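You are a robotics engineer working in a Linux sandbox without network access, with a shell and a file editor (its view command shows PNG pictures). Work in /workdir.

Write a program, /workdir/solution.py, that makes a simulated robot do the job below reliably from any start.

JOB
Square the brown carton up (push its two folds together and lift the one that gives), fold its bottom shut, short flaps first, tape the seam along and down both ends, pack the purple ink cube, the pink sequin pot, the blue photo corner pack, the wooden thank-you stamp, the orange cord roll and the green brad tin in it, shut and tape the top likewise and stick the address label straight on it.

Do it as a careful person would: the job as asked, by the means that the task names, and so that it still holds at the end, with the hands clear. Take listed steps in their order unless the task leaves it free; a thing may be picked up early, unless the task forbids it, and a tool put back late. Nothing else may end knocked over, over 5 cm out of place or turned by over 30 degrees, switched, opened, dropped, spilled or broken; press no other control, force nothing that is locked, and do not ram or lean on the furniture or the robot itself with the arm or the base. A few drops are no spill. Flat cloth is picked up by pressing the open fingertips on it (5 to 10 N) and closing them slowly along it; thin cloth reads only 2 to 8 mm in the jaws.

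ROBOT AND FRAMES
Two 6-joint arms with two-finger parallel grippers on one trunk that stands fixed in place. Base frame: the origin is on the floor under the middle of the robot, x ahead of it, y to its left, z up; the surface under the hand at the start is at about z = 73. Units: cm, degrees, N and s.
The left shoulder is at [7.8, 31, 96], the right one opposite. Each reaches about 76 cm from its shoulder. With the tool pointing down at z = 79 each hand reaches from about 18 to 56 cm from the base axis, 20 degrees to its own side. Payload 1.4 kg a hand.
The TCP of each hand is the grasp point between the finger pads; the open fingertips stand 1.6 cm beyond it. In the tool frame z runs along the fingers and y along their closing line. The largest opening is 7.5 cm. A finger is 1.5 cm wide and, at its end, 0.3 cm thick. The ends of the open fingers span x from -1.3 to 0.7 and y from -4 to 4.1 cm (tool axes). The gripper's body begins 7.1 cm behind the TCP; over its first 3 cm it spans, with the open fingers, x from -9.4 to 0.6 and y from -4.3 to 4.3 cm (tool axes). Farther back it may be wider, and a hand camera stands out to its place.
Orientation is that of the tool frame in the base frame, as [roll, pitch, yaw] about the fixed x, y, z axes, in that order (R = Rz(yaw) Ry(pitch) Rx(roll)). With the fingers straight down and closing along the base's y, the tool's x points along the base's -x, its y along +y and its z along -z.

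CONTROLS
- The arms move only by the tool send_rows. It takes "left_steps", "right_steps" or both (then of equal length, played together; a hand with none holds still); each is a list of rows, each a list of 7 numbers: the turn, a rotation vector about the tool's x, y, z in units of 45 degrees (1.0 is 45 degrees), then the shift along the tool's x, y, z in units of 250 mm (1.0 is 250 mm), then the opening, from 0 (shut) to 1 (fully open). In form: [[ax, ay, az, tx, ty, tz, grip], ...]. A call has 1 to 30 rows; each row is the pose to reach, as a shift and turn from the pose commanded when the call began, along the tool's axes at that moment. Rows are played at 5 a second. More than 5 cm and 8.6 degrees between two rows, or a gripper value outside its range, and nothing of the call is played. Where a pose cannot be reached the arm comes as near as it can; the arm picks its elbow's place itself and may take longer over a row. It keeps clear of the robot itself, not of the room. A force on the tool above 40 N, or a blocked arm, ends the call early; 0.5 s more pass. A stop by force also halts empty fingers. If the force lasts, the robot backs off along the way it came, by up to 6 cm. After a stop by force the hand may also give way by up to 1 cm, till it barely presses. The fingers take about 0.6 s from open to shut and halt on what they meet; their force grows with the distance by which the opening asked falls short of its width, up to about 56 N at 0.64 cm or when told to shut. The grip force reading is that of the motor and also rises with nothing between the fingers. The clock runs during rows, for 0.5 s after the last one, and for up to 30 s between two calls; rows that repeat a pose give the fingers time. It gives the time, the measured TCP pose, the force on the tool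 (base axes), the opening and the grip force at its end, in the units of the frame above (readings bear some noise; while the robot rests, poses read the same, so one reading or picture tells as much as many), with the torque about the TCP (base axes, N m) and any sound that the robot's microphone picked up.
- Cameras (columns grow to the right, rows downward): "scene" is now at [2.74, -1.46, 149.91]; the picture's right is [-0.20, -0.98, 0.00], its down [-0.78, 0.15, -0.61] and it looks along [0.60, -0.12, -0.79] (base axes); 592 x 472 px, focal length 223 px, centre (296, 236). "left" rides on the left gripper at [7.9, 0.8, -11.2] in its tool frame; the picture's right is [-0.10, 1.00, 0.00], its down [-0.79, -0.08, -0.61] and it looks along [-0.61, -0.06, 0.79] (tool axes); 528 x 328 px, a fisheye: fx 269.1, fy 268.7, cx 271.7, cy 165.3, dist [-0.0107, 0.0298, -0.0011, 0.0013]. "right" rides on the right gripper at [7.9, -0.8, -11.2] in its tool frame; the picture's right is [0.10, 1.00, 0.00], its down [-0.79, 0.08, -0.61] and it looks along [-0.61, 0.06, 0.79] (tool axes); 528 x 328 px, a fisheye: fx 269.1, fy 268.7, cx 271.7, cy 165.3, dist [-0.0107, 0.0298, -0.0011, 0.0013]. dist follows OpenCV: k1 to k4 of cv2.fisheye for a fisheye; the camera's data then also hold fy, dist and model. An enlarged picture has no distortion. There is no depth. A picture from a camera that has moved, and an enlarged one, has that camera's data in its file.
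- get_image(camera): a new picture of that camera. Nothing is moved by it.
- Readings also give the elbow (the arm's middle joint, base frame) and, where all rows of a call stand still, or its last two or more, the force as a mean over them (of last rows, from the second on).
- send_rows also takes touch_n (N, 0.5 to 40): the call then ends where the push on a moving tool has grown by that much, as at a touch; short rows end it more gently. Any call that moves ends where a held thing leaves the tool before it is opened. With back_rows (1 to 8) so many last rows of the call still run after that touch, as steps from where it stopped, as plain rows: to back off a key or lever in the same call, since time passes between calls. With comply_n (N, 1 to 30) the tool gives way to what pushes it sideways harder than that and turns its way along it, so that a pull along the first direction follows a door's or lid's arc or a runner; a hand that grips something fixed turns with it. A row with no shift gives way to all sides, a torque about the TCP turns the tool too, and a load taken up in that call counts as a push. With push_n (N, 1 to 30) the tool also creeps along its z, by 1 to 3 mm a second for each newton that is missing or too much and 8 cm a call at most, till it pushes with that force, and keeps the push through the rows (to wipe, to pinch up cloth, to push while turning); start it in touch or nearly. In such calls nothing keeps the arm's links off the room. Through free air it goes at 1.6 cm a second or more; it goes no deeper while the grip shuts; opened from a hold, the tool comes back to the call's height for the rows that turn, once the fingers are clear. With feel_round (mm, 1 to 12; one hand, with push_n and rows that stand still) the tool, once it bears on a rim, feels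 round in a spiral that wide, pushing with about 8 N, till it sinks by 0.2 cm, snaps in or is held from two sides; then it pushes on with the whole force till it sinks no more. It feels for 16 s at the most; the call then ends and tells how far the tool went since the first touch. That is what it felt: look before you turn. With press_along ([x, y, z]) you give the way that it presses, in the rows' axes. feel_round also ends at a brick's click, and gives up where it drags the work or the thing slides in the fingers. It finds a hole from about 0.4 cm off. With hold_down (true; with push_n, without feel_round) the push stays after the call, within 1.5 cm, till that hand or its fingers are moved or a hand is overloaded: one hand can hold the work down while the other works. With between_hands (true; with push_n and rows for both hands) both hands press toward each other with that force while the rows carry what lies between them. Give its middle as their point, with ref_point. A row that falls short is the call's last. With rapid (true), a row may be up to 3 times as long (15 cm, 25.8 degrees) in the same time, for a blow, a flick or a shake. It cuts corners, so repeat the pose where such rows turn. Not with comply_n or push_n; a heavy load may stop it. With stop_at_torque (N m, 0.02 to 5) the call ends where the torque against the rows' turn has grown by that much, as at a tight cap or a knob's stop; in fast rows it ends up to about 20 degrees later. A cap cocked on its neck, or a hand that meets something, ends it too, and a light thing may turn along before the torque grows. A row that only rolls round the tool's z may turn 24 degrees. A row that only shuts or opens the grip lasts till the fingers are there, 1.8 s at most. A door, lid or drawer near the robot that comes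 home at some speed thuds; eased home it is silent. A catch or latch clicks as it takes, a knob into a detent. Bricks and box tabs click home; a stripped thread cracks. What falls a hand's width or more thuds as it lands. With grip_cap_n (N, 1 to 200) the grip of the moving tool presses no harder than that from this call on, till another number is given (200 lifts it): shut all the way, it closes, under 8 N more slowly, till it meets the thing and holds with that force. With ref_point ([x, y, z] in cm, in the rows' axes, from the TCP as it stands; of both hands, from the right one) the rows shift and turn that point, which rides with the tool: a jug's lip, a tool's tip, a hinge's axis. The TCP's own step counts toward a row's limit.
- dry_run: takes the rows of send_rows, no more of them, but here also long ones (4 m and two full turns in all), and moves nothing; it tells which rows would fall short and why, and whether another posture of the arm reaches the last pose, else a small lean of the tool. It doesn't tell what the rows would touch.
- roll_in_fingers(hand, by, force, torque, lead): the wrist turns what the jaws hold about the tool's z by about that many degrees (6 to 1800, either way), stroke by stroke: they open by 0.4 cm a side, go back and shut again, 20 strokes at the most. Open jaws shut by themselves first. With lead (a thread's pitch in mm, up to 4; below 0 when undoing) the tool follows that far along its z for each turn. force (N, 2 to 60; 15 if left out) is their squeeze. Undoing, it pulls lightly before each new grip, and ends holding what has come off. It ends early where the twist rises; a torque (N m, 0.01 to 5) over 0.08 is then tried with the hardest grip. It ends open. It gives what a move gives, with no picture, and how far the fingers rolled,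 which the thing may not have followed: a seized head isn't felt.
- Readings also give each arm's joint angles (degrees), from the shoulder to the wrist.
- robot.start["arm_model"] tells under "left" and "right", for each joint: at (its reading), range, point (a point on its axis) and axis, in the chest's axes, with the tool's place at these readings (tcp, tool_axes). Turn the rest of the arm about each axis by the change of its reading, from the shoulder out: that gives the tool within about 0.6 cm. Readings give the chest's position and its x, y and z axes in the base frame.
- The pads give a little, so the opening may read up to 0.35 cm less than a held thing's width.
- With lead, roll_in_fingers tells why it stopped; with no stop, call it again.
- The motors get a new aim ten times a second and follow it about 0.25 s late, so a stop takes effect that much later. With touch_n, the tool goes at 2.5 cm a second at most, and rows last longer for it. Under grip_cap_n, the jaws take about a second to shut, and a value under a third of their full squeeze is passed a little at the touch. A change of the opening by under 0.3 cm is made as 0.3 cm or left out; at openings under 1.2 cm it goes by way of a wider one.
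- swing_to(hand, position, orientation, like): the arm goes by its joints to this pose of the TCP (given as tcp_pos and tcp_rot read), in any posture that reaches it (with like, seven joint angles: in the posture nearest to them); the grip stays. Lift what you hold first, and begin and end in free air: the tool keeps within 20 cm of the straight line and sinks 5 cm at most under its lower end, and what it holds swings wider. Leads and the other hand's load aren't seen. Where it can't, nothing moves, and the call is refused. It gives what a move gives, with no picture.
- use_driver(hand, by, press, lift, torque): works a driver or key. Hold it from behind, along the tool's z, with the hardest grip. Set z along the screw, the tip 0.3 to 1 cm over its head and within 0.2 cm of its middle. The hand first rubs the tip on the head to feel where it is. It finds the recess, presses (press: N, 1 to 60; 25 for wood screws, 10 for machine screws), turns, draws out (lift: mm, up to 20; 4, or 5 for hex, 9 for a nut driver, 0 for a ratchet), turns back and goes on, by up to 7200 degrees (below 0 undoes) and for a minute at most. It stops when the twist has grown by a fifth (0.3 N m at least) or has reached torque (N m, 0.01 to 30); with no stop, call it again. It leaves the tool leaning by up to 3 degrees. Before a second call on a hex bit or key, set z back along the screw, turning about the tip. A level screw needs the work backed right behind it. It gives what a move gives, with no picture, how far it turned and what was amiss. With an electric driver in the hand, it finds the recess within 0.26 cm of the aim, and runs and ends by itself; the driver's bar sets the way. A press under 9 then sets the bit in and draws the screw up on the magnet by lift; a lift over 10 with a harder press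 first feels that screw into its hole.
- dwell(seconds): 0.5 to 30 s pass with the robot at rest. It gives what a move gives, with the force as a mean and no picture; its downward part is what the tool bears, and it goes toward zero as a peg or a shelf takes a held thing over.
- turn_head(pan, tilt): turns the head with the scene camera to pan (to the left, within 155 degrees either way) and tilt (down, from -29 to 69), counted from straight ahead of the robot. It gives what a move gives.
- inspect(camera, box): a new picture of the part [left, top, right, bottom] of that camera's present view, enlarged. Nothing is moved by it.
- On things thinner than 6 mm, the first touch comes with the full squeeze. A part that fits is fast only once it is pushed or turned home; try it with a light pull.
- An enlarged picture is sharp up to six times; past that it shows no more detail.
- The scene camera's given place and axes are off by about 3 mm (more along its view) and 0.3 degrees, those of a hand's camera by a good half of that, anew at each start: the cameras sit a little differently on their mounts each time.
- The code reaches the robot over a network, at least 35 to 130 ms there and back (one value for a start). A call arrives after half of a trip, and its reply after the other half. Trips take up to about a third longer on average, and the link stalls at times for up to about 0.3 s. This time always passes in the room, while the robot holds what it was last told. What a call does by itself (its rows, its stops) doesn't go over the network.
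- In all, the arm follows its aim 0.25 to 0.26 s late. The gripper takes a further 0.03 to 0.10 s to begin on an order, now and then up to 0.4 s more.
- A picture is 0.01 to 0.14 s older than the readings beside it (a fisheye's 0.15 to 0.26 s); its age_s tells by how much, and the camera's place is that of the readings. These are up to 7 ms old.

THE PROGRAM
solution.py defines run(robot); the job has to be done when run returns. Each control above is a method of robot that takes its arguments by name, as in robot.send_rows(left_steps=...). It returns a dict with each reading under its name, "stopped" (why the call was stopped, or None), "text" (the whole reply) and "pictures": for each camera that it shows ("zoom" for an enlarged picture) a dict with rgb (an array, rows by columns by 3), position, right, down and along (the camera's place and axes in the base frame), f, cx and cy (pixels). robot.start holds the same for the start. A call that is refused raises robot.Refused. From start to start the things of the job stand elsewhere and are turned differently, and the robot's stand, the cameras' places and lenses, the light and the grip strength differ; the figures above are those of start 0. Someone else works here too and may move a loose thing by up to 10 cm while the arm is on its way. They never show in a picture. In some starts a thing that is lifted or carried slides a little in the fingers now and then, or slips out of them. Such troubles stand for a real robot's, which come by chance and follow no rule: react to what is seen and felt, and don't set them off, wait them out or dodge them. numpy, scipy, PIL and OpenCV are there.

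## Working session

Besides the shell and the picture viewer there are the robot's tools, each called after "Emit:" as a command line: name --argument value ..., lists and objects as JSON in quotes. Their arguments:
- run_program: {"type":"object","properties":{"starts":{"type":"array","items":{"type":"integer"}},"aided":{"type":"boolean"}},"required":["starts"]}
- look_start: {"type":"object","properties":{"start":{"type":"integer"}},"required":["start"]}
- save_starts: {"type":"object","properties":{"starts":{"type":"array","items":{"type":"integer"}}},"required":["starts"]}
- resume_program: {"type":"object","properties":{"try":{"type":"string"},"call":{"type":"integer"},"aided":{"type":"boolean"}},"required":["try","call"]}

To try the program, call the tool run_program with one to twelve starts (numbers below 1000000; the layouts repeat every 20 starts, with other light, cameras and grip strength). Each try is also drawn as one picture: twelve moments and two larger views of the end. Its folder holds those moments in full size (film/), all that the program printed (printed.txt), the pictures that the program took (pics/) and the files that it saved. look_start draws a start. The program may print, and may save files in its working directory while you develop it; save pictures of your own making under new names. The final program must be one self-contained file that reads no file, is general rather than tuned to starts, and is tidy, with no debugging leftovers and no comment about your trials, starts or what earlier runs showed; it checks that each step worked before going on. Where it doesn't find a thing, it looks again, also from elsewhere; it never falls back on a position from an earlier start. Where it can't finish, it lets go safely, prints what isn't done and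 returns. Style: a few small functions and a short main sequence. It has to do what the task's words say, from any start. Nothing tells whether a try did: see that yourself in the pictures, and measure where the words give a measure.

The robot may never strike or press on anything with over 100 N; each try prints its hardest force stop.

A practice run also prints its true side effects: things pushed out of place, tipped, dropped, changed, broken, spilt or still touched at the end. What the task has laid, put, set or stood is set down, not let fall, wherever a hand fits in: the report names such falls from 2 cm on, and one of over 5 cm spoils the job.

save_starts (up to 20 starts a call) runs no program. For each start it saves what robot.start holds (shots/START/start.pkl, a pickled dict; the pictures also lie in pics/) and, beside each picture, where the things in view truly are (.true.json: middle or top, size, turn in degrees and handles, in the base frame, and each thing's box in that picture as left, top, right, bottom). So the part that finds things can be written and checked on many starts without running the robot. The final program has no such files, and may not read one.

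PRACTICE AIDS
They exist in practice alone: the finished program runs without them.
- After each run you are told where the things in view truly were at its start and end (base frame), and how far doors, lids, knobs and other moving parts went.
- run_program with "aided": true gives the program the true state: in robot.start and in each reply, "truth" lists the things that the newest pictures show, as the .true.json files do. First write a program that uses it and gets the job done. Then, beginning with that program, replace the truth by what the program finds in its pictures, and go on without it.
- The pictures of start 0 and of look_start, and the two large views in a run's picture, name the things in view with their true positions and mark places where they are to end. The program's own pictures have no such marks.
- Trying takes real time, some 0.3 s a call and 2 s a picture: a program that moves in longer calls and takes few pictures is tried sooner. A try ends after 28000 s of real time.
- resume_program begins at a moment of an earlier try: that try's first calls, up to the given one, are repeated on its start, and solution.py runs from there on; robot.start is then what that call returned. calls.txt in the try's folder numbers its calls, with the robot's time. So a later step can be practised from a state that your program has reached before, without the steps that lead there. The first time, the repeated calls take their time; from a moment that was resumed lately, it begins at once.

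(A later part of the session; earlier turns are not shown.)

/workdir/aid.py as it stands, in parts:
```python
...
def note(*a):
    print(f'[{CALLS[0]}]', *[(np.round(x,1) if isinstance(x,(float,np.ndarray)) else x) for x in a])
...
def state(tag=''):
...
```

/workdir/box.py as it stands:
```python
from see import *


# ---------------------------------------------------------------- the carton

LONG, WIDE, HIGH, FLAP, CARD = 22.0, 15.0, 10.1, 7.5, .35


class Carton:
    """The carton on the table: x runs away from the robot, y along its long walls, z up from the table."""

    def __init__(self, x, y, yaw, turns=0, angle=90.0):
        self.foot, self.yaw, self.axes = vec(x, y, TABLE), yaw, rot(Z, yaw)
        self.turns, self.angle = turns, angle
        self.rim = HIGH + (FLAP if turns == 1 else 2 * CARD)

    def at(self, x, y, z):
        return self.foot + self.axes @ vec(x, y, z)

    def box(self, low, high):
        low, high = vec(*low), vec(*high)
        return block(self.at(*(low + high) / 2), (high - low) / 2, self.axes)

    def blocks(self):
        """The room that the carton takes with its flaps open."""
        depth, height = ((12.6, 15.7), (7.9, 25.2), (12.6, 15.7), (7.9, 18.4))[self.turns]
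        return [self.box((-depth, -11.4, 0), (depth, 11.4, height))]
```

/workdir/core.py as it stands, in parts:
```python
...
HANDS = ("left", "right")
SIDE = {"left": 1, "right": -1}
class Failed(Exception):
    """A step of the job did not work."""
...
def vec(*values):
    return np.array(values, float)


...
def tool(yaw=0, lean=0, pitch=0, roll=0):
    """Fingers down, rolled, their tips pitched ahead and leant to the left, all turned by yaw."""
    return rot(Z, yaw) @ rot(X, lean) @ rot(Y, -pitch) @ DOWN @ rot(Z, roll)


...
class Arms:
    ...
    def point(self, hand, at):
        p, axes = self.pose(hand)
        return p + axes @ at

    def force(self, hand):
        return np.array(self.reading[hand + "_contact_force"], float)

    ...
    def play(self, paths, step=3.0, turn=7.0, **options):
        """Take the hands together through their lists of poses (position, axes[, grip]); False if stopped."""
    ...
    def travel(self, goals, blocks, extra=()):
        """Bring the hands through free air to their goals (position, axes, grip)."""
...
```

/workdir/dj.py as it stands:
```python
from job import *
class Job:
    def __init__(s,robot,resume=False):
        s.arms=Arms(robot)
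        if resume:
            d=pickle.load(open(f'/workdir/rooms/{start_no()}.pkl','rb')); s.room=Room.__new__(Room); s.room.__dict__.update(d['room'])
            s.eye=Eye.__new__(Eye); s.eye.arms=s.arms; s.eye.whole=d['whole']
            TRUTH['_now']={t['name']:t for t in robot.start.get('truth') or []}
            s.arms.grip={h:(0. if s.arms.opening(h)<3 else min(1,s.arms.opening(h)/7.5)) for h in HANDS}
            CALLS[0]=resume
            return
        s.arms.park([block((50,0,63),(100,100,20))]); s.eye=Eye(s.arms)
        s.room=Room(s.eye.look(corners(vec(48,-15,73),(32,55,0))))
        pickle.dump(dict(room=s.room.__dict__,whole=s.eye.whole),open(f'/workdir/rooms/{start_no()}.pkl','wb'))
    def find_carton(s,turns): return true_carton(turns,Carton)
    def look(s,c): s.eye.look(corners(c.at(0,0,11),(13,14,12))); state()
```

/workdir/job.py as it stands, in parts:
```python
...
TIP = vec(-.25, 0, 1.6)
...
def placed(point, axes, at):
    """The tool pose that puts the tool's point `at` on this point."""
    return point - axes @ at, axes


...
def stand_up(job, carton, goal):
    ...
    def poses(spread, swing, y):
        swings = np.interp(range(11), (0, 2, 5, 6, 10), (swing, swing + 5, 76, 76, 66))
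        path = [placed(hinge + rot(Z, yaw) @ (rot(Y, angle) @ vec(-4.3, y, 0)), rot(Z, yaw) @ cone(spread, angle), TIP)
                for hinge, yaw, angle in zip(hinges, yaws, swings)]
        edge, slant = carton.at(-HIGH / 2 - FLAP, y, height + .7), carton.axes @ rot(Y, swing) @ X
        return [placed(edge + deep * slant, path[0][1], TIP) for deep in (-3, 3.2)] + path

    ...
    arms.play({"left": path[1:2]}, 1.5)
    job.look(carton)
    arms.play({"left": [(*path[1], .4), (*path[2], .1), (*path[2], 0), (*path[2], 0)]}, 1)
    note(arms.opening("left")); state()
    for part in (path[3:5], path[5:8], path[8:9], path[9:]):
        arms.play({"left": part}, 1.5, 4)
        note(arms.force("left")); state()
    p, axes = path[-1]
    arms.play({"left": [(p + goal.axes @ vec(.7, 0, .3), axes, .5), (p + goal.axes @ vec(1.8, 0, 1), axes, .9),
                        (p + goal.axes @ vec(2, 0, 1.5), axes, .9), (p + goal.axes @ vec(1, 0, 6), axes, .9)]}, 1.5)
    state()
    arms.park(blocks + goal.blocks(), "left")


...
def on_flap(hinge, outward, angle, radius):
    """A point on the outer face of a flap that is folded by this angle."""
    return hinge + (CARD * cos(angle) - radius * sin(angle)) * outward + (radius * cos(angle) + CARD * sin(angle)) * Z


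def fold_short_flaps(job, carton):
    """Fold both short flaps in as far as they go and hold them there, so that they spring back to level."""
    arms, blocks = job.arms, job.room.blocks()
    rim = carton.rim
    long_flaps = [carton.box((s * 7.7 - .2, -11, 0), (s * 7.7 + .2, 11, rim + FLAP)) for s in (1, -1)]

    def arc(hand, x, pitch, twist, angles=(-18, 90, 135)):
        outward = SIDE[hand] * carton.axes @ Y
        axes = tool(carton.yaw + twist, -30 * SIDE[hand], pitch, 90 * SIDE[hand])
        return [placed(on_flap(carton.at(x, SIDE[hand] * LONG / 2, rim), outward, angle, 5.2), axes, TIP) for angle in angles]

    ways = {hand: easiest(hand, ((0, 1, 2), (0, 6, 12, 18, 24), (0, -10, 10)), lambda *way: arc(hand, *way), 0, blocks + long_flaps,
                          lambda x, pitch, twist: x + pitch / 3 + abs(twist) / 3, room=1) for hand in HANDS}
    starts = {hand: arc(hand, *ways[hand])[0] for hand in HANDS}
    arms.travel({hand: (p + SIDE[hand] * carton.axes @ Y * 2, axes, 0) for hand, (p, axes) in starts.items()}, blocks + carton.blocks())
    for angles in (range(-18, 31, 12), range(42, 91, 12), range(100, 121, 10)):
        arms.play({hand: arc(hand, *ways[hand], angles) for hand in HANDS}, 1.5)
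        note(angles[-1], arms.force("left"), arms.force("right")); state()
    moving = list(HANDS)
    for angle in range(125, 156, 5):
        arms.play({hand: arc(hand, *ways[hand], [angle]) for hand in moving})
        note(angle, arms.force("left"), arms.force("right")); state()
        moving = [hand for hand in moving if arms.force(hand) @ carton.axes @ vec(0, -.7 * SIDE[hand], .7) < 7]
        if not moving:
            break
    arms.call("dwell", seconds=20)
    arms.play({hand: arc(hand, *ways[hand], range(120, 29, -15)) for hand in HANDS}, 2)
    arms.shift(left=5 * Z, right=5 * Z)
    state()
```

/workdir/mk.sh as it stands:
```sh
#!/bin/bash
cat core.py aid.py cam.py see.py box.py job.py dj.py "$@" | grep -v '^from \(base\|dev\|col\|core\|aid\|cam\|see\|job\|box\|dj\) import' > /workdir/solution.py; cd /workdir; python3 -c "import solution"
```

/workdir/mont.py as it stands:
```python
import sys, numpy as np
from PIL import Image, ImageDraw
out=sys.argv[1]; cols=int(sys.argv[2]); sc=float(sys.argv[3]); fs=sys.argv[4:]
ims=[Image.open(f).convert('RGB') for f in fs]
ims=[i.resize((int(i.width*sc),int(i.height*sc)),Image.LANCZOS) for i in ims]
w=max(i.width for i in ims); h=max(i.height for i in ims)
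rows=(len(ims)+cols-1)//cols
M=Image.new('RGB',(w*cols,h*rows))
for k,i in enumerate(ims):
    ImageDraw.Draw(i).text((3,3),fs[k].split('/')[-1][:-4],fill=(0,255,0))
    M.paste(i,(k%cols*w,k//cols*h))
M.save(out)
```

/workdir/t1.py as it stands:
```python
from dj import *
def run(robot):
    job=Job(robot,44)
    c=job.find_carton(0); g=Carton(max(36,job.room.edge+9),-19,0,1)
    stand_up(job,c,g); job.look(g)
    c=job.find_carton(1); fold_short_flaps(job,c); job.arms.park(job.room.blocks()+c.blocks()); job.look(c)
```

```bash
cd /workdir && cat see.py && cat e12.py && ls runs | tail -5
```

```text
from cam import *


# ---------------------------------------------------------------- finding things

def shades(picture):
    """Images of log brightness, warmth (red over blue) and greenness."""
    red, green, blue = np.log(cv2.GaussianBlur(picture["rgb"].astype(np.float32), (0, 0), .8) + 4).transpose(2, 0, 1)
    return green, red - blue, green - (red + blue) / 2


def sample(image, pixels):
    return ndimage.map_coordinates(image, np.moveaxis(pixels[..., ::-1], -1, 0), order=1, mode="nearest")


def search(score, guess, spread, first=4000, rounds=12):
    """The parameters near guess with the best score(parameters, coarseness), and that score."""
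    random = np.random.default_rng(0)
    tried = guess + random.uniform(-1, 1, (first, len(guess))) * spread
    for coarseness in np.geomspace(1, .15, rounds):
        scores = score(tried, coarseness)
        best = tried[np.argsort(-scores)[:20]]
        width = np.minimum(best.std(0), np.asarray(spread) * .2) + np.asarray(spread) * .01 * coarseness
        others = best[random.integers(0, 20, 300) * random.integers(0, 2, 300)]
        tried = np.concatenate([best, others + random.normal(size=others.shape) * width * random.random((300, 1)) * 2])
    return best[0], score(best[:1], .5)[0]


def find_rectangle(picture, image, z, half, guess, spread, sides=(0, 1, 2, 3), band=1.6, first=12000):
    """(x, y, yaw) of a level rectangle that is higher in the image than its surroundings by 1, and how well it fits."""
    outward = np.repeat(vec(-X, Y, X, -Y)[list(sides)], 12, 0)
    outline = (outward + np.cross(Z, outward) * np.tile(np.linspace(-.9, .9, 12), len(sides))[:, None]) * (*half, 0)

    def score(poses, coarseness):
        places = np.column_stack([poses[:, :2], np.full(len(poses), z)])[:, None]
        inner, outer = (sample(image, project(picture, places + (outline + s * band * coarseness * outward)
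                                              @ rot(Z, -poses[:, 2]))) for s in (-1, 1))
        return np.tanh(inner - outer).mean(1)

    return search(score, guess, spread, first)


def blobs(mask, least):
    """The pixels (column, row) of each connected part of the mask, the largest first."""
    labels, count = ndimage.label(ndimage.binary_opening(mask))
    sizes = np.bincount(labels.ravel(), minlength=2)[1:]
    return [np.argwhere(labels == i + 1)[:, ::-1].astype(float) for i in np.argsort(-sizes) if sizes[i] >= least]


def find_gun(picture):
    """Origin and axes of the tape gun on the table, from its teal hub and handle."""
    _, warmth, greenness = shades(picture)
    scale = picture["f"] / np.linalg.norm(at_height(picture, vec(296, 236), TABLE) - picture["position"])
    parts = blobs((warmth < -.55) & (greenness > .12), 6 * scale ** 2)
    for handle, hub in itertools.permutations(parts[:5], 2):
        outlines = [cv2.convexHull(at_height(picture, part, z)[:, :2].astype(np.float32))
                    for part, z in ((handle, TABLE + 3.0), (hub, TABLE + 5.4))]
        (middle, size, _), (centre, width, _) = (cv2.minAreaRect(outline) for outline in outlines)
        span = vec(*centre, 0) - vec(*middle, 0)
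        if max(size) > 12 and 5 < min(width) <= max(width) < 9 and 11 < np.linalg.norm(span) < 15:
            axes = rot(Z, heading(span) - 11.4)
            return vec(*centre, TABLE) - axes @ vec(3.7, .85, 0), axes
    raise Failed("the tape gun is not in view")


def find_label(picture, guess, spread):
    """Middle and axes of the label on its feeder; x runs along the label, away from its free end."""
    (x, y, yaw), fit = find_rectangle(picture, shades(picture)[0] / .6, TABLE + 7.5, (5.7, 3.8), guess, spread, band=.9)
    if fit < .55:
        raise Failed("the label is not in view")
    return vec(x, y, TABLE + 7.5), rot(Z, yaw)


class Room:
    """The table and the things round the carton."""

    def __init__(self, picture):
        light, warmth, _ = shades(picture)
        grid = np.stack(np.meshgrid(np.arange(15, 60, .25), np.arange(-70, 30), [TABLE], indexing="ij"), -1)[:, :, 0]
        profile = np.median(sample(light, project(picture, grid)), 1)
        self.edge = 16.3 + np.argmax(profile[4:] - profile[:-4]) / 4
        usual = np.percentile(sample(warmth, project(picture, grid[grid[:, 0, 0] > self.edge])), 40)
        self.gun = find_gun(picture)
        self.label = find_label(picture, vec(self.edge + 28, 12, 0), (14, 18, 35))
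        (x, y, yaw), _ = find_rectangle(picture, -light / .6, TABLE + .8, (7.9, 11.6), vec(self.edge + 13, 16, 0), (12, 18, 35))
        self.tray = block((x, y, TABLE), (7.9, 11.6, 1), rot(Z, yaw))
        coolness = np.maximum(usual + .03 - warmth, 0) / .12
        (x, y, yaw), _ = find_rectangle(picture, coolness, TABLE, (2, 21), vec(self.edge + 42, -18, 0), (12, 22, 30), (0, 0, 0, 1, 3), 1.2)
        self.card = block(vec(x, y, TABLE + 14) + rot(Z, yaw) @ vec(5, 0, 0), (5, 23, 15), rot(Z, yaw) @ rot(Y, 8))
        self.flat = find_rectangle(picture, warmth / .15, TABLE + .9, (12.6, 18.4), vec(self.edge + 18, -24, 0), (14, 18, 45))
        self.packed = False

    def blocks(self):
        """What the arms have to keep clear of, but for the carton."""
        (label, along), (tray, half, across) = self.label, self.tray
        things = [block((self.edge + 50, 0, TABLE - 10), (51, 100, 10)), block((0, 0, 84), (16.5, 45, 5)),
                  block((80, 66, 100), (50, 20, 50)), self.card,
                  block(label + along @ vec(2.6, 0, -3.8), (5.9, 6, 3.8), along), block(label, (5.7, 3.8, .1), along),
                  self.tray, block(tray, (6.1, 10, 1 if self.packed else 3.4), across)]
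        if self.gun:
            origin, axes = self.gun
            things += [block(origin + axes @ vec(3.7, .85, 2.7), (5, 2.1, 2.8), axes @ rot(Z, a)) for a in (0, 45, 90, 135)]
            things += [block(origin + axes @ vec(-8.9, -1.7, 2.9), (6.5, 1.2, 1.7), axes),
                       block(origin + axes @ vec(12, -2.5, 2.8), (4.5, 1.5, 2.8), axes @ rot(Z, -55))]
        return things
from dev import *
from col import *
def run(robot):
    b=Bot(robot)
    b.rows({h:jpath(h,b.cmd[h],PARK[h],1) for h in PARK})
    b.call('turn_head',pan=-30,tilt=55)
    b.pic(); T=truth(b); t=T['teal tape gun']; G=rot((0,0,1),t['yaw']); g0=np.array([*t['centre'][:2],73])
    Rg=rot((0,1,0),-18)@DOWN@rot((0,0,1),180); pg=np.array([-6,-1.7,2.8])
    R=rot((0,0,1),17)@G@Rg; p=g0+G@pg
    b.rows({'right':route(b,'right',p-R[:,2]*6,R,.7,88)})
    b.move('right',p,step=1.5)
    b.move('right',g=0,n=5)
    b.move('right',p+[0,0,10],step=2)
    def pose(c,Gw,F=(0,0,0)):
        p,R=c+Gw@(pg-ROLLER),Gw@Rg
        p1,R1=loaded('right',p,R,(0,0,4.2),Rg.T@([1.5,0,2.5]-pg)); p2,R2=loaded('right',p,R,F,Rg.T@(ROLLER-pg))
        return p1+p2-p,R1@R.T@R2
    def roller():
        p,R=b.pose('right'); return p+R@Rg.T@(ROLLER-pg)
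    def rep(tag):
        t=truth(b).get('brown carton back wall',{})
        print(tag,'roller',roller(),'F',b.last['right_contact_force'],t.get('centre'),extra(b.last))
    def look():
        v=b.pic('left'); b.zoom(roller()+[0,-3,1],75,v,'left')
    mv=(0,1,0); Gw=gunR(mv,-10); c=np.array([42,-34,75.55])
    L=aim('left',np.array([26,4,90.]),c+[0,10,6],(0,0,-1)); print(ik('left',*L),L[0])
    b.rows({'right':route(b,'right',*pose(c+[0,0,4],Gw),0,98),'left':route(b,'left',*L,1,95)}); rep('above')
    b.move('right',*pose(c,Gw),step=1); rep(0); look()
    b.move('right',*pose(c,Gw,(0,0,-6)),step=1); rep('press'); look()
    for x in (3,6,10):
        b.move('right',*pose(c+[0,x,0],Gw,(0,0,-6)),step=1); rep(f'x{x}')
    look()
    b.move('right',*pose(c+[0,12,1.5],Gw),step=1); rep('up')
    b.move('right',*pose(c+[0,15,4],Gw),step=1); rep('up'); look()
    for g in (10,30,45,60,75):
        b.move('right',*pose(c+[0,15,4+max(0,g-40)*.12],gunR(mv,g)),step=2); rep(g)
        if g in(30,60,75): look()
    b.move('right',*pose(c+[0,15,12],gunR(mv,40)),step=2); rep('away'); look()
    print(list(truth(b)))
041_start1
042_start1
043_start1
044_start1
045_start1
```

```bash
cd /workdir && cat runs/045_start1/printed.txt | cut -c1-220 | head -40; ls runs/045_start1/pics
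```

```text
[44] easiest left (40, 36, 2.5) margin 39.0 gap 1.6
[49]  C[39.7, -19.7, 73.2] yaw-100 tilt0 w 92.3
[50] 0.8
[50]  C[39.3, -19.5, 73.7] yaw-99 tilt5 bbf=-20 w 91.4
[51] [ 0.2  0.2 -1.4]
[51]  C[32.5, -18.3, 78.7] yaw-96 tilt28 bbf=-12 w 91.3
[52] [-1.8  2.1 -1.3]
[52]  C[22.7, -18.4, 85.1] yaw-89 tilt67 bbf=-9 w 91.2
[53] [-0.8  0.8  0.8]
[53]  C[22.8, -18.1, 84.8] yaw-89 tilt68 bbf=-7 w 87.6
[54] [-2.7  1.4  6.5]
[54]  C[27.9, -17.9, 85.6] yaw-90 tilt90 bbf=23 w 86.6
[55]  C[26.8, -18.0, 85.6] yaw-90 tilt90 bbf=7 w 86.5
[57]  C[26.8, -18.0, 85.6] yaw-90 tilt90 bbf=7 w 86.5
[57] easiest left (0, 0, 0) margin 34.0 gap 3.1
[57] easiest right (0, 6, 0) margin 15.0 gap 2.2
[59] 30 [ 2.3 13.1 16.4] [ -2.3 -15.6  20.5]
[59]  C[27.3, -17.5, 85.6] yaw-90 tilt90 lbf=3 rbf=2 bbf=7 w 86.5
[60] STOPPED stopped in row 4 (right hand): the force on the tool passed its limit at 43 N (the readings are from after the stop); the commanded pose is now the measured one
[60] 90 [-0.5  3.4  4.8] [-0.8 -3.1  8. ]
[60]  C[28.8, -17.6, 85.6] yaw-89 tilt90 lbf=3 rbf=2 bbf=7 w 86.1
[61] STOPPED stopped in row 5 (right hand): the force on the tool passed its limit at 41 N (the readings are from after the stop); the commanded pose is now the measured one
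[61] 120 [0.8 4.7 5.1] [-2.4 -3.8  7.8]
[61]  C[30.6, -17.6, 85.6] yaw-89 tilt90 lbf=3 rbf=2 bbf=7 w 86.0
[62] STOPPED stopped in row 3 (left hand): the force on the tool passed its limit at 48 N (the readings are from after the stop); the commanded pose is now the measured one
[62] 125 [0.8 3.1 3.2] [-1.2 -4.6  4.4]
[62]  C[31.3, -18.4, 85.6] yaw-86 tilt90 lbf=3 rbf=2 bbf=7 w 85.8
[63] STOPPED stopped in row 4 (right hand): the force on the tool passed its limit at 46 N (the readings are from after the stop); the commanded pose is now the measured one
[63] 130 [-0.3  5.   4.9] [-1.7 -4.   5.6]
[63]  C[31.7, -18.5, 85.6] yaw-85 tilt90 lbf=3 rbf=2 bbf=7 w 84.6
[64] STOPPED stopped in row 4 (left hand): the force on the tool passed its limit at 52 N (the readings are from after the stop); the commanded pose is now the measured one
[64] 135 [-1.3  5.5  6.9] [ 0.1 -3.2  5.3]
[64]  C[31.9, -18.9, 85.6] yaw-85 tilt90 lbf=3 rbf=2 bbf=7 w 83.1
[65] STOPPED stopped in row 5 (left hand): the force on the tool passed its limit at 48 N (the readings are from after the stop); the commanded pose is now the measured one
[65] 140 [-0.5  7.   6.2] [-0.8 -2.8  5.2]
[65]  C[31.7, -19.3, 85.6] yaw-84 tilt90 lbf=3 rbf=2 bbf=7 w 82.3
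[66] STOPPED stopped in row 5 (left hand): the force on the tool passed its limit at 47 N (the readings are from after the stop); the commanded pose is now the measured one
[66] 145 [0.3 5.5 6.5] [-0.7 -3.7  5. ]
[66]  C[31.6, -19.5, 85.6] yaw-84 tilt90 lbf=3 bbf=7 w 80.3
[67] STOPPED stopped in row 5 (left hand): the force on the tool passed its limit at 46 N (the readings are from after the stop); the commanded pose is now the measured one
056_zoom.json
056_zoom.png
062_zoom.json
062_zoom.png
073_zoom.json
073_zoom.png
094_zoom.json
094_zoom.png
```

View /workdir/runs/045_start1/film.png

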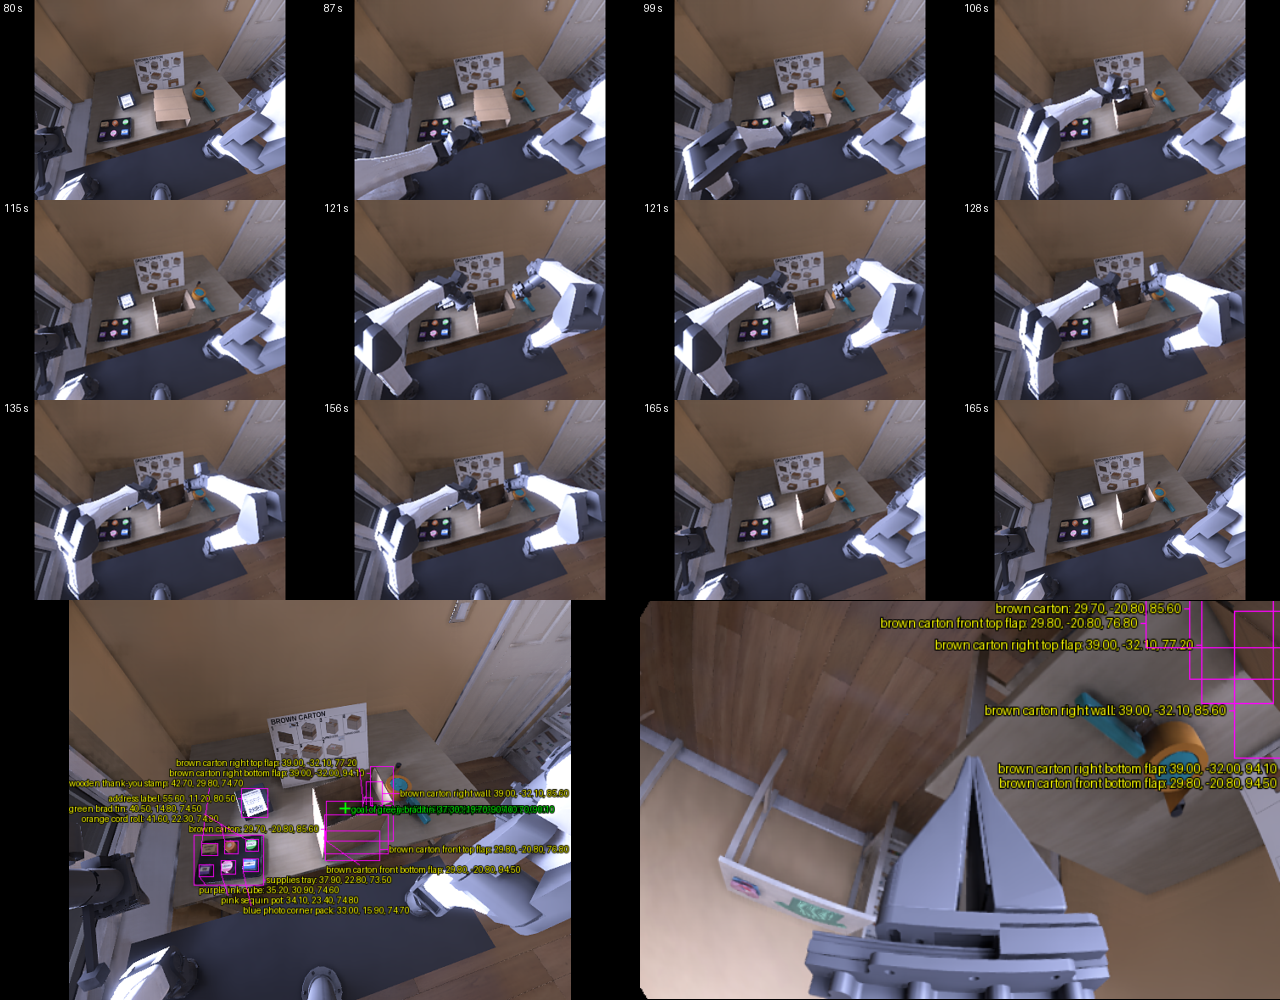

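```bash
cd /workdir && python3 - <<'E'
s=open('job.py').read()
s=s.replace("swings = np.interp(range(11), (0, 2, 5, 6, 10), (swing, swing + 5, 76, 76, 66))","swings = np.interp(range(11), (0, 2, 5, 6, 10), (swing, swing + 5, 76, 78, 110))")
s=s.replace("""    arms.play({"left": [(p + goal.axes @ vec(.7, 0, .3), axes, .5), (p + goal.axes @ vec(1.8, 0, 1), axes, .9),
                        (p + goal.axes @ vec(2, 0, 1.5), axes, .9), (p + goal.axes @ vec(1, 0, 6), axes, .9)]}, 1.5)
""","""    arms.play({"left": [(p, axes, .5), (p + goal.axes @ vec(-.8, 0, .6), axes, .9),
                        (p + goal.axes @ vec(-1, 0, 1.2), axes, .9), (p + goal.axes @ vec(-.5, 0, 6), axes, .9)]}, 1.5)
""")
s=s.replace("""        arms.play({hand: arc(hand, *ways[hand], angles) for hand in HANDS}, 1.5)
        note(angles[-1], arms.force("left"), arms.force("right")); state()
""","""        arms.play({hand: arc(hand, *ways[hand], angles) for hand in HANDS}, 1.5)
        note(angles[-1], arms.force("left"), arms.force("right")); state()
        if max(np.linalg.norm(arms.force(hand)) for hand in HANDS) > 14:
            raise Failed("the short flaps do not fold")
""")
open('job.py','w').write(s)
E
./mk.sh t1.py
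```

```text
(no output)
```

Emit:
resume_program --try "035_start1" --call 44 --aided true

```text
start 1: the program crashed; ended at 124 s after 17 calls; force stops 0; side effects: swap carton left is still touched; swap carton left bottom is still touched; picture: runs/046_start1/film.png
truly, at the start (base frame, cm): brown carton middle [41.7, -12.7, 73.2], turned -106.0 degrees; purple ink cube middle [35.2, 30.9, 74.6], turned -102.0 degrees; brown carton inside top [37.4, -11.5, 80.8], turned -106.0 degrees; pink sequin pot middle [34.1, 23.4, 74.8], turned -97.0 degrees; blue photo corner pack middle [33.0, 15.9, 74.7], turned -101.0 degrees; wooden thank-you stamp middle [42.7, 29.8, 74.7], turned -96.0 degrees; orange cord roll middle [41.6, 22.3, 74.9], turned -100.0 degrees; green brad tin middle [40.5, 14.8, 74.5], turned -95.0 degrees; address label middle [55.6, 11.2, 80.5], turned -80.0 degrees; brown carton left bottom flap middle [34.5, -7.0, 73.8], turned to 0.0 degrees (shut 90.0, open 0.0); brown carton front bottom flap middle [33.2, -10.2, 73.2], turned to 0.0 degrees (shut 90.0, open 0.0); brown carton left wall middle [42.7, -9.3, 73.8], turned to 2.0 degrees (shut 90.0, open 0.0); brown carton back bottom flap middle [29.0, -24.6, 74.1], turned to 0.0 degrees (shut 90.0, open 0.0); supplies tray middle [37.9, 22.8, 73.5], turned -98.0 degrees; brown carton back wall middle [37.5, -27.1, 74.1], turned to 178.0 degrees (shut 90.0, open 0.0); brown carton left top flap middle [50.8, -11.7, 73.8], turned to 0.0 degrees (shut 90.0, open 0.0)
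truly, at the end (base frame, cm): brown carton middle [27.8, -23.1, 85.6], turned -94.0 degrees; purple ink cube middle [35.2, 30.9, 74.6], turned -102.0 degrees; brown carton inside top [35.4, -23.6, 90.1], turned -94.0 degrees; pink sequin pot middle [34.1, 23.4, 74.8], turned -97.0 degrees; blue photo corner pack middle [33.0, 15.9, 74.7], turned -101.0 degrees; wooden thank-you stamp middle [42.7, 29.8, 74.7], turned -96.0 degrees; orange cord roll middle [41.6, 22.3, 74.9], turned -100.0 degrees; green brad tin middle [40.5, 14.8, 74.5], turned -95.0 degrees; address label middle [55.6, 11.2, 80.5], turned -80.0 degrees; brown carton left bottom flap middle [36.2, -12.9, 94.0], turned to 14.4 degrees (shut 90.0, open 0.0); brown carton left wall middle [36.2, -11.9, 85.6], turned to 93.7 degrees (shut 90.0, open 0.0); brown carton front bottom flap middle [27.7, -23.1, 94.5], turned to -1.1 degrees (shut 90.0, open 0.0); brown carton right bottom flap middle [34.7, -31.7, 93.2], turned to 41.2 degrees (shut 90.0, open 0.0); brown carton back bottom flap middle [43.6, -23.2, 94.5], turned to -6.7 degrees (shut 90.0, open 0.0); brown carton back wall middle [43.1, -23.1, 85.6], turned to 86.3 degrees (shut 90.0, open 0.0); brown carton right wall middle [34.7, -34.3, 85.6], turned to 93.7 degrees (shut 90.0, open 0.0)
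truly, parts that move: brown carton left bottom flap turns from 90 (shut) to 0 (open) degrees: 0 at the start, 0 to 16.8 on the way, 14.4 at the end; brown carton front bottom flap turns from 90 (shut) to 0 (open) degrees: 0 at the start, -1.1 to 1.2 on the way, -1.1 at the end; brown carton left wall turns from 90 (shut) to 0 (open) degrees: 2 at the start, 2 to 93.7 on the way, 93.7 at the end; brown carton back bottom flap turns from 90 (shut) to 0 (open) degrees: 0 at the start, -20.1 to 0.1 on the way, -6.7 at the end; brown carton back wall turns from 90 (shut) to 0 (open) degrees: 178 at the start, 86.3 to 178 on the way, 86.3 at the end; brown carton left top flap turns from 90 (shut) to 0 (open) degrees: 0 at the start, 0 to 0 on the way, -0 at the end; window handle turns from 0 (shut) to 90 (open) degrees: 0 at the start, 0 to 0 on the way, 0 at the end; brown carton right bottom flap turns from 90 (shut) to 0 (open) degrees: 0 at the start, 0 to 41.7 on the way, 41.2 at the end
[44] easiest left (40, 36, 5) margin -23.0 gap 2.0
[49]  C[39.6, -19.7, 73.2] yaw-100 tilt0 w 92.3
[50] STOPPED stopped in row 5 (left hand): the held thing left the tool; the commanded pose is now the measured one
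[50] 0.7
[50]  C[39.3, -19.6, 73.7] yaw-99 tilt5 bbf=-20 w 91.5
[51] [ 0.3  0.2 -0.9]
[51]  C[31.8, -18.6, 79.1] yaw-96 tilt30 bbf=-11 w 91.0
[52] [-0.6  1.4 -2.1]
[52]  C[22.1, -18.4, 85.9] yaw-89 tilt69 bbf=-7 w 91.0
[53] [-0.2 -0.1  0.7]
[53]  C[21.6, -18.2, 85.3] yaw-89 tilt72 bbf=-7 w 91.0
[53] REACH left 12 13 [ 45.2 -13.   95.7] [ 37.  69.  14.  72.  42. -32.]
[54] [-0.4  1.3  0.5]
[54]  C[26.8, -18.6, 87.8] yaw-89 tilt98 bbf=-8 w 90.1
[54] REACH left 7 8 [ 44.7 -13.  101.7] [ 37.  63.  14.  78.  42. -32.]
[55]  C[26.6, -16.7, 85.6] yaw-94 tilt90 bbf=-7 w 89.4
[55] REACH left 0 33 [ 44.7 -13.  101.7] [ 37.  63.  14.  78.  42. -32.]
[58]  C[26.6, -16.7, 85.6] yaw-94 tilt90 w 89.4
[58] easiest left (0, 0, 0) margin 31.0 gap 3.1
[58] easiest right (0, 6, 0) margin 18.0 gap 2.2
[60] 30 [-1.   8.6  2.7] [ 1.6 -4.6  2.1]
[60]  C[26.7, -17.2, 85.6] yaw-93 tilt90 lbf=17 rbf=20 bbf=-7 w 90.3
[61] 90 [-0.5  5.5 17.4] [ 0.5 -0.5 -0.2]
[61]  C[27.8, -23.0, 85.6] yaw-94 tilt90 lbf=15 rbf=42 bbf=-7 w 93.7
Traceback (most recent call last):
  File "solution.py", line 775, in run
    c=job.find_carton(1); fold_short_flaps(job,c); job.arms.park(job.room.blocks()+c.blocks()); job.look(c)
                          ~~~~~~~~~~~~~~~~^^^^^^^
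  File "solution.py", line 744, in fold_short_flaps
    raise Failed("the short flaps do not fold")
<run_path>.Failed: the short flaps do not fold
```

```bash
cd /workdir && ls runs/046_start1/film runs/046_start1/pics; cat runs/046_start1/calls.txt | tail -8 | cut -c1-200
```

```text
runs/046_start1/film:
00_80s.png
01_87s.png
02_87s.png
03_97s.png
04_97s.png
05_105s.png
06_105s.png
07_114s.png
08_114s.png
09_121s.png
10_121s.png
11_124s.png

runs/046_start1/pics:
056_zoom.json
056_zoom.png
062_zoom.json
062_zoom.png
074_zoom.json
074_zoom.png
54 105.1 s send_rows
55 106.7 s send_rows
56 114.1 s send_rows
57 115.1 s send_rows
58 115.1 s inspect
59 121.0 s send_rows
60 122.8 s send_rows
61 124.3 s send_rows
```

View /workdir/runs/046_start1/film.png

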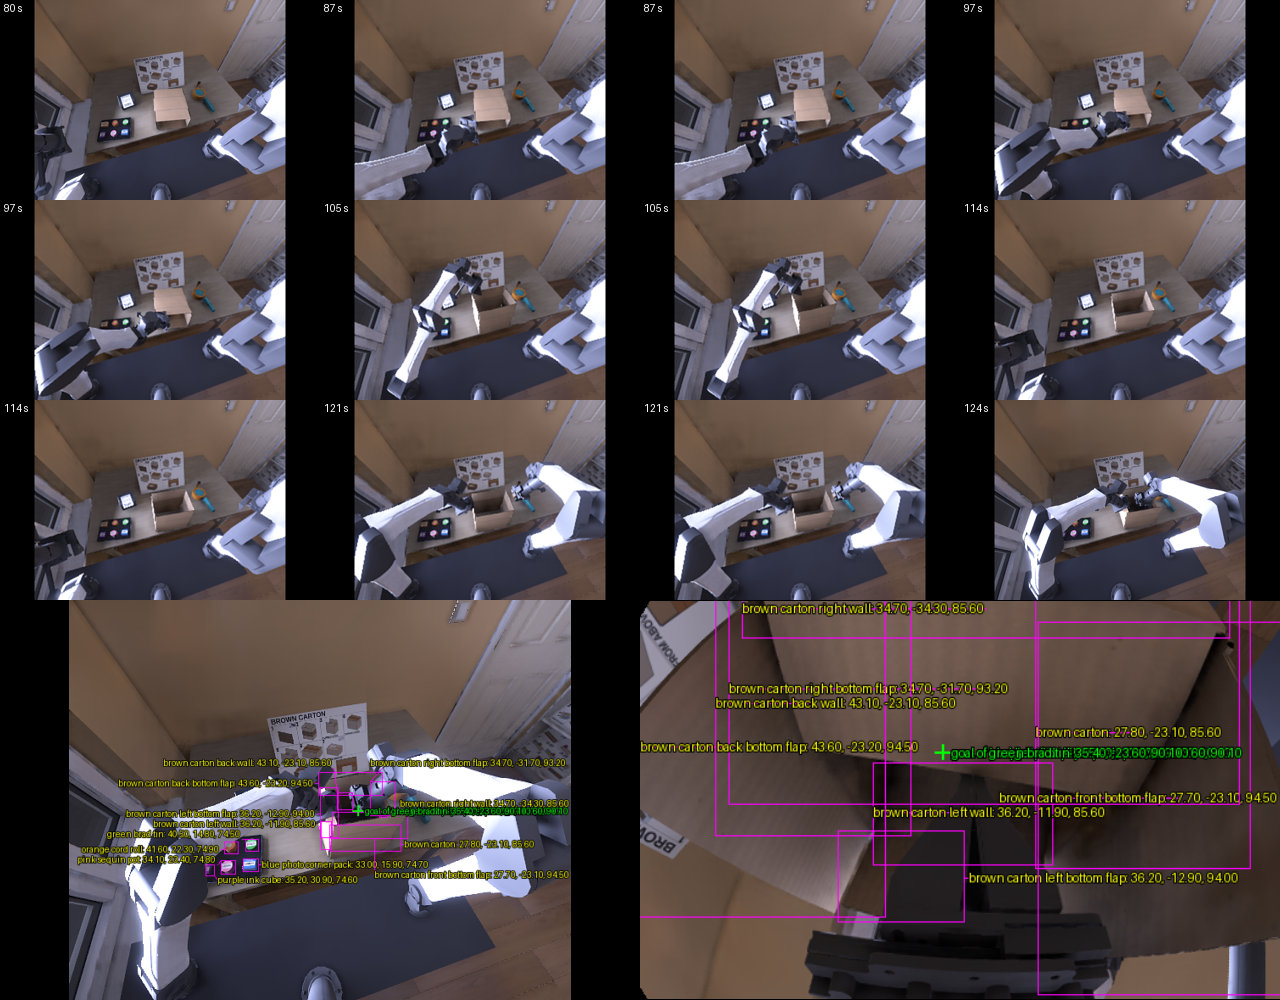

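```bash
cd /workdir && ls runs/046_start1/ shots/1 shots/1/pics; python3 - <<'E'
import json,glob
seen={}
for f in glob.glob('shots/*/pics/*.true.json')+glob.glob('shots/*/*.true.json'):
    d=json.load(open(f))
    d=d if isinstance(d,list) else d.get('things',d)
    for t in d:
        if 'carton' in t['name'] and t['name'] not in seen: seen[t['name']]=t
for k,t in seen.items(): print({a:b for a,b in t.items() if a!='box'})
E
```

```text
runs/046_start1/:
calls.txt
film
film.png
pics
printed.txt
solution.py

shots/1:
pics
start.pkl

shots/1/pics:
000_left.json
000_left.png
000_left.true.json
000_right.json
000_right.png
000_right.true.json
000_scene.json
000_scene.png
000_scene.true.json
{'name': 'brown carton', 'centre': [40.4, -26.4, 73.2], 'size': [22.0, 10.1, 0.4], 'yaw': -75.0, 'tilt': 0, 'foot_top_z': [73.0, 73.3]}
{'name': 'brown carton inside', 'top': [36.1, -27.6, 80.8], 'size': [20.8, 13.8], 'yaw': -75.0}
{'name': 'brown carton left bottom flap', 'centre': [31.3, -25.2, 73.8], 'handles': [[29.0, -28.3, 73.9]], 'moves': 'turns', 'axis': [0.26, -0.96, 0.03], 'pivot': [35.0, -24.2, 73.8], 'now': 0.0, 'shut_open': [90.0, 0.0]}
{'name': 'brown carton left wall', 'centre': [39.5, -23.0, 73.8], 'moves': 'turns', 'axis': [-0.97, -0.26, 0.0], 'pivot': [41.4, -30.3, 73.9], 'now': 2.0, 'shut_open': [90.0, 0.0]}
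{'name': 'brown carton front bottom flap', 'centre': [31.8, -28.7, 73.2], 'handles': [[28.0, -26.1, 73.2]], 'moves': 'turns', 'axis': [-0.26, 0.97, 0.0], 'pivot': [35.5, -27.7, 73.2], 'now': 0.0, 'shut_open': [90.0, 0.0]}
{'name': 'brown carton left top flap', 'centre': [47.7, -20.8, 73.8], 'handles': [[50.5, -20.0, 73.8]], 'moves': 'turns', 'axis': [-0.26, 0.96, -0.03], 'pivot': [44.0, -21.8, 73.8], 'now': 0.0, 'shut_open': [90.0, 0.0]}
{'name': 'brown carton front top flap', 'centre': [49.0, -24.1, 73.2], 'handles': [[51.8, -23.3, 73.2]], 'moves': 'turns', 'axis': [0.26, -0.97, 0.0], 'pivot': [45.3, -25.1, 73.2], 'now': 0.0, 'shut_open': [90.0, 0.0]}
{'name': 'brown carton back bottom flap', 'centre': [35.7, -43.2, 74.1], 'handles': [[33.8, -47.4, 74.1]], 'moves': 'turns', 'axis': [0.26, -0.97, 0.0], 'pivot': [39.4, -42.2, 74.1], 'now': 0.0, 'shut_open': [90.0, 0.0]}
{'name': 'brown carton back wall', 'centre': [50.5, -26.5, 74.1], 'moves': 'turns', 'axis': [-1.0, 0.0, 0.0], 'pivot': [50.5, -37.5, 73.9], 'now': 178.0, 'shut_open': [90.0, 0.0]}
{'name': 'brown carton right bottom flap', 'centre': [40.3, -28.0, 73.4], 'handles': [[38.5, -24.6, 73.4]], 'moves': 'turns', 'axis': [0.38, 0.93, -0.03], 'pivot': [43.9, -29.4, 73.4], 'now': -0.0, 'shut_open': [90.0, 0.0]}
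{'name': 'brown carton back top flap', 'centre': [57.8, -31.3, 74.1], 'handles': [[60.5, -32.4, 74.1]], 'moves': 'turns', 'axis': [0.38, 0.93, 0.0], 'pivot': [54.2, -29.8, 74.1], 'now': 0.0, 'shut_open': [90.0, 0.0]}
```

```bash
cd /workdir && python3 mont.py /tmp/m.png 2 1.1 runs/046_start1/pics/074_zoom.png runs/046_start1/film/10_121s.png runs/046_start1/film/11_124s.png runs/045_start1/pics/094_zoom.png
```

```text
(no output)
```

View /tmp/m.png

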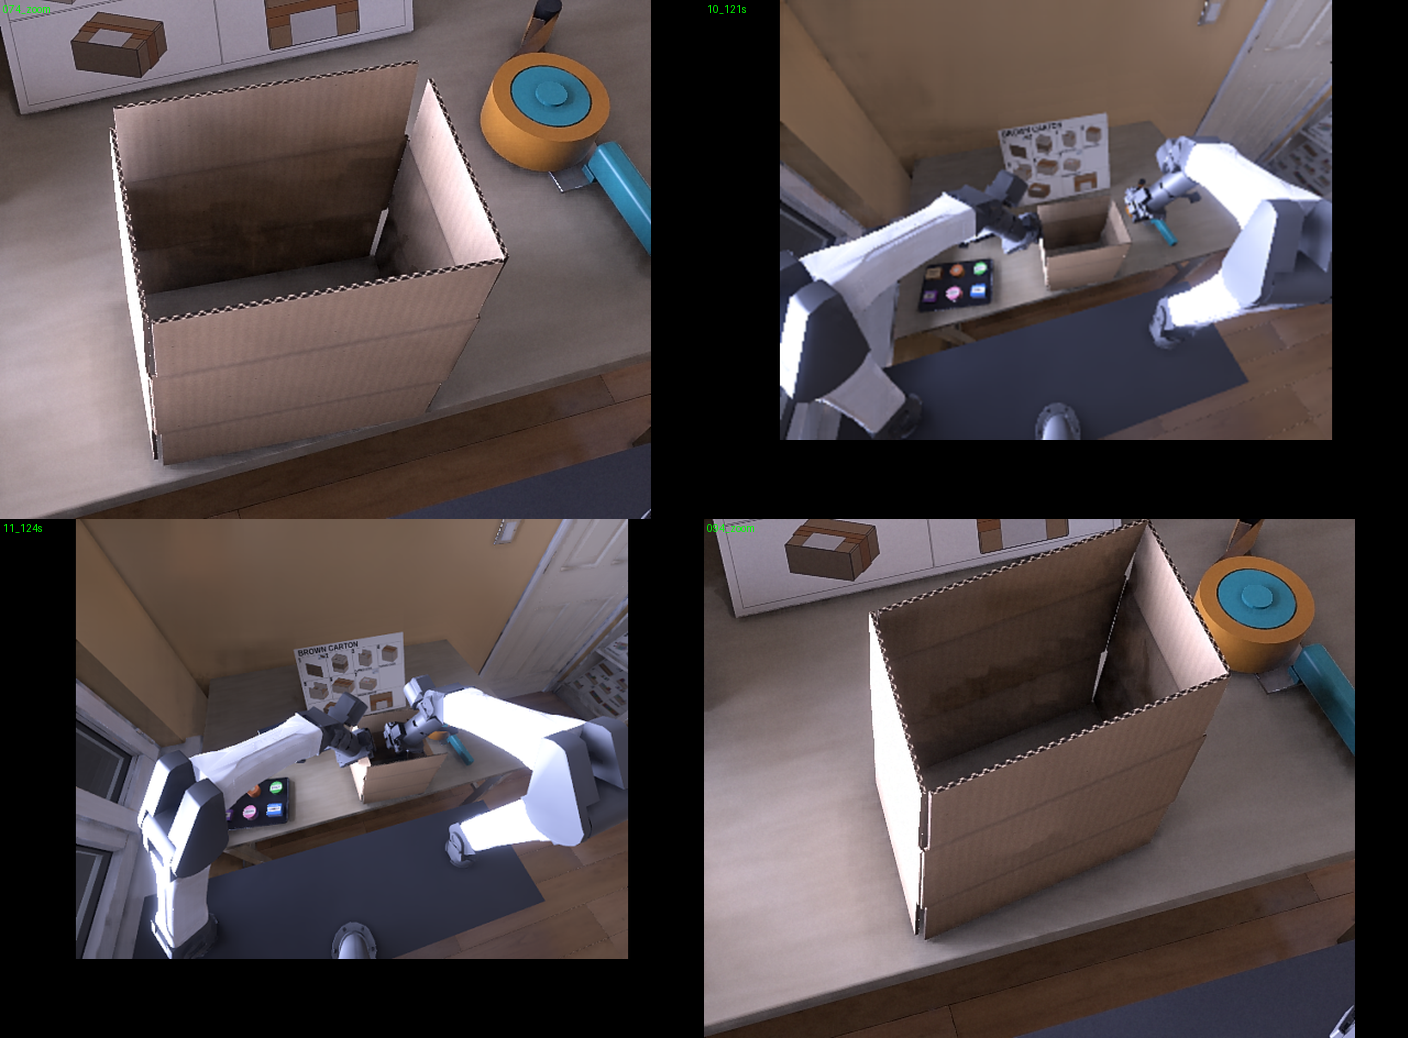

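```bash
cd /workdir && cat > t2.py <<'E'
from dj import *
def run(robot):
    job=Job(robot,58); arms=job.arms
    carton=job.find_carton(1); rim=carton.rim
    def arc(hand, angle, r=6.):
        outward = SIDE[hand] * carton.axes @ Y
        axes = tool(carton.yaw, -55 * SIDE[hand], 6, 90 * SIDE[hand])
        return placed(on_flap(carton.at(0, SIDE[hand] * LONG / 2, rim), outward, angle, r), axes, TIP)
    arms.travel({h:(arc(h,-18)[0]+SIDE[h]*2*Y,arc(h,-18)[1],0) for h in HANDS},job.room.blocks()+carton.blocks())
    for a in (-18,-8,0,5,10,15,20,25,30,40,50,60):
        arms.play({h:[arc(h,a)]*3 for h in HANDS},1)
        note(a,arms.force('left'),arms.force('right'),arms.point('left',TIP),arms.point('right',TIP)); state()
        if a in (0,25): job.look(carton)
        if max(np.linalg.norm(arms.force(h)) for h in HANDS)>18: break
    job.look(carton)
E
./mk.sh t2.py
```

```text
(no output)
```

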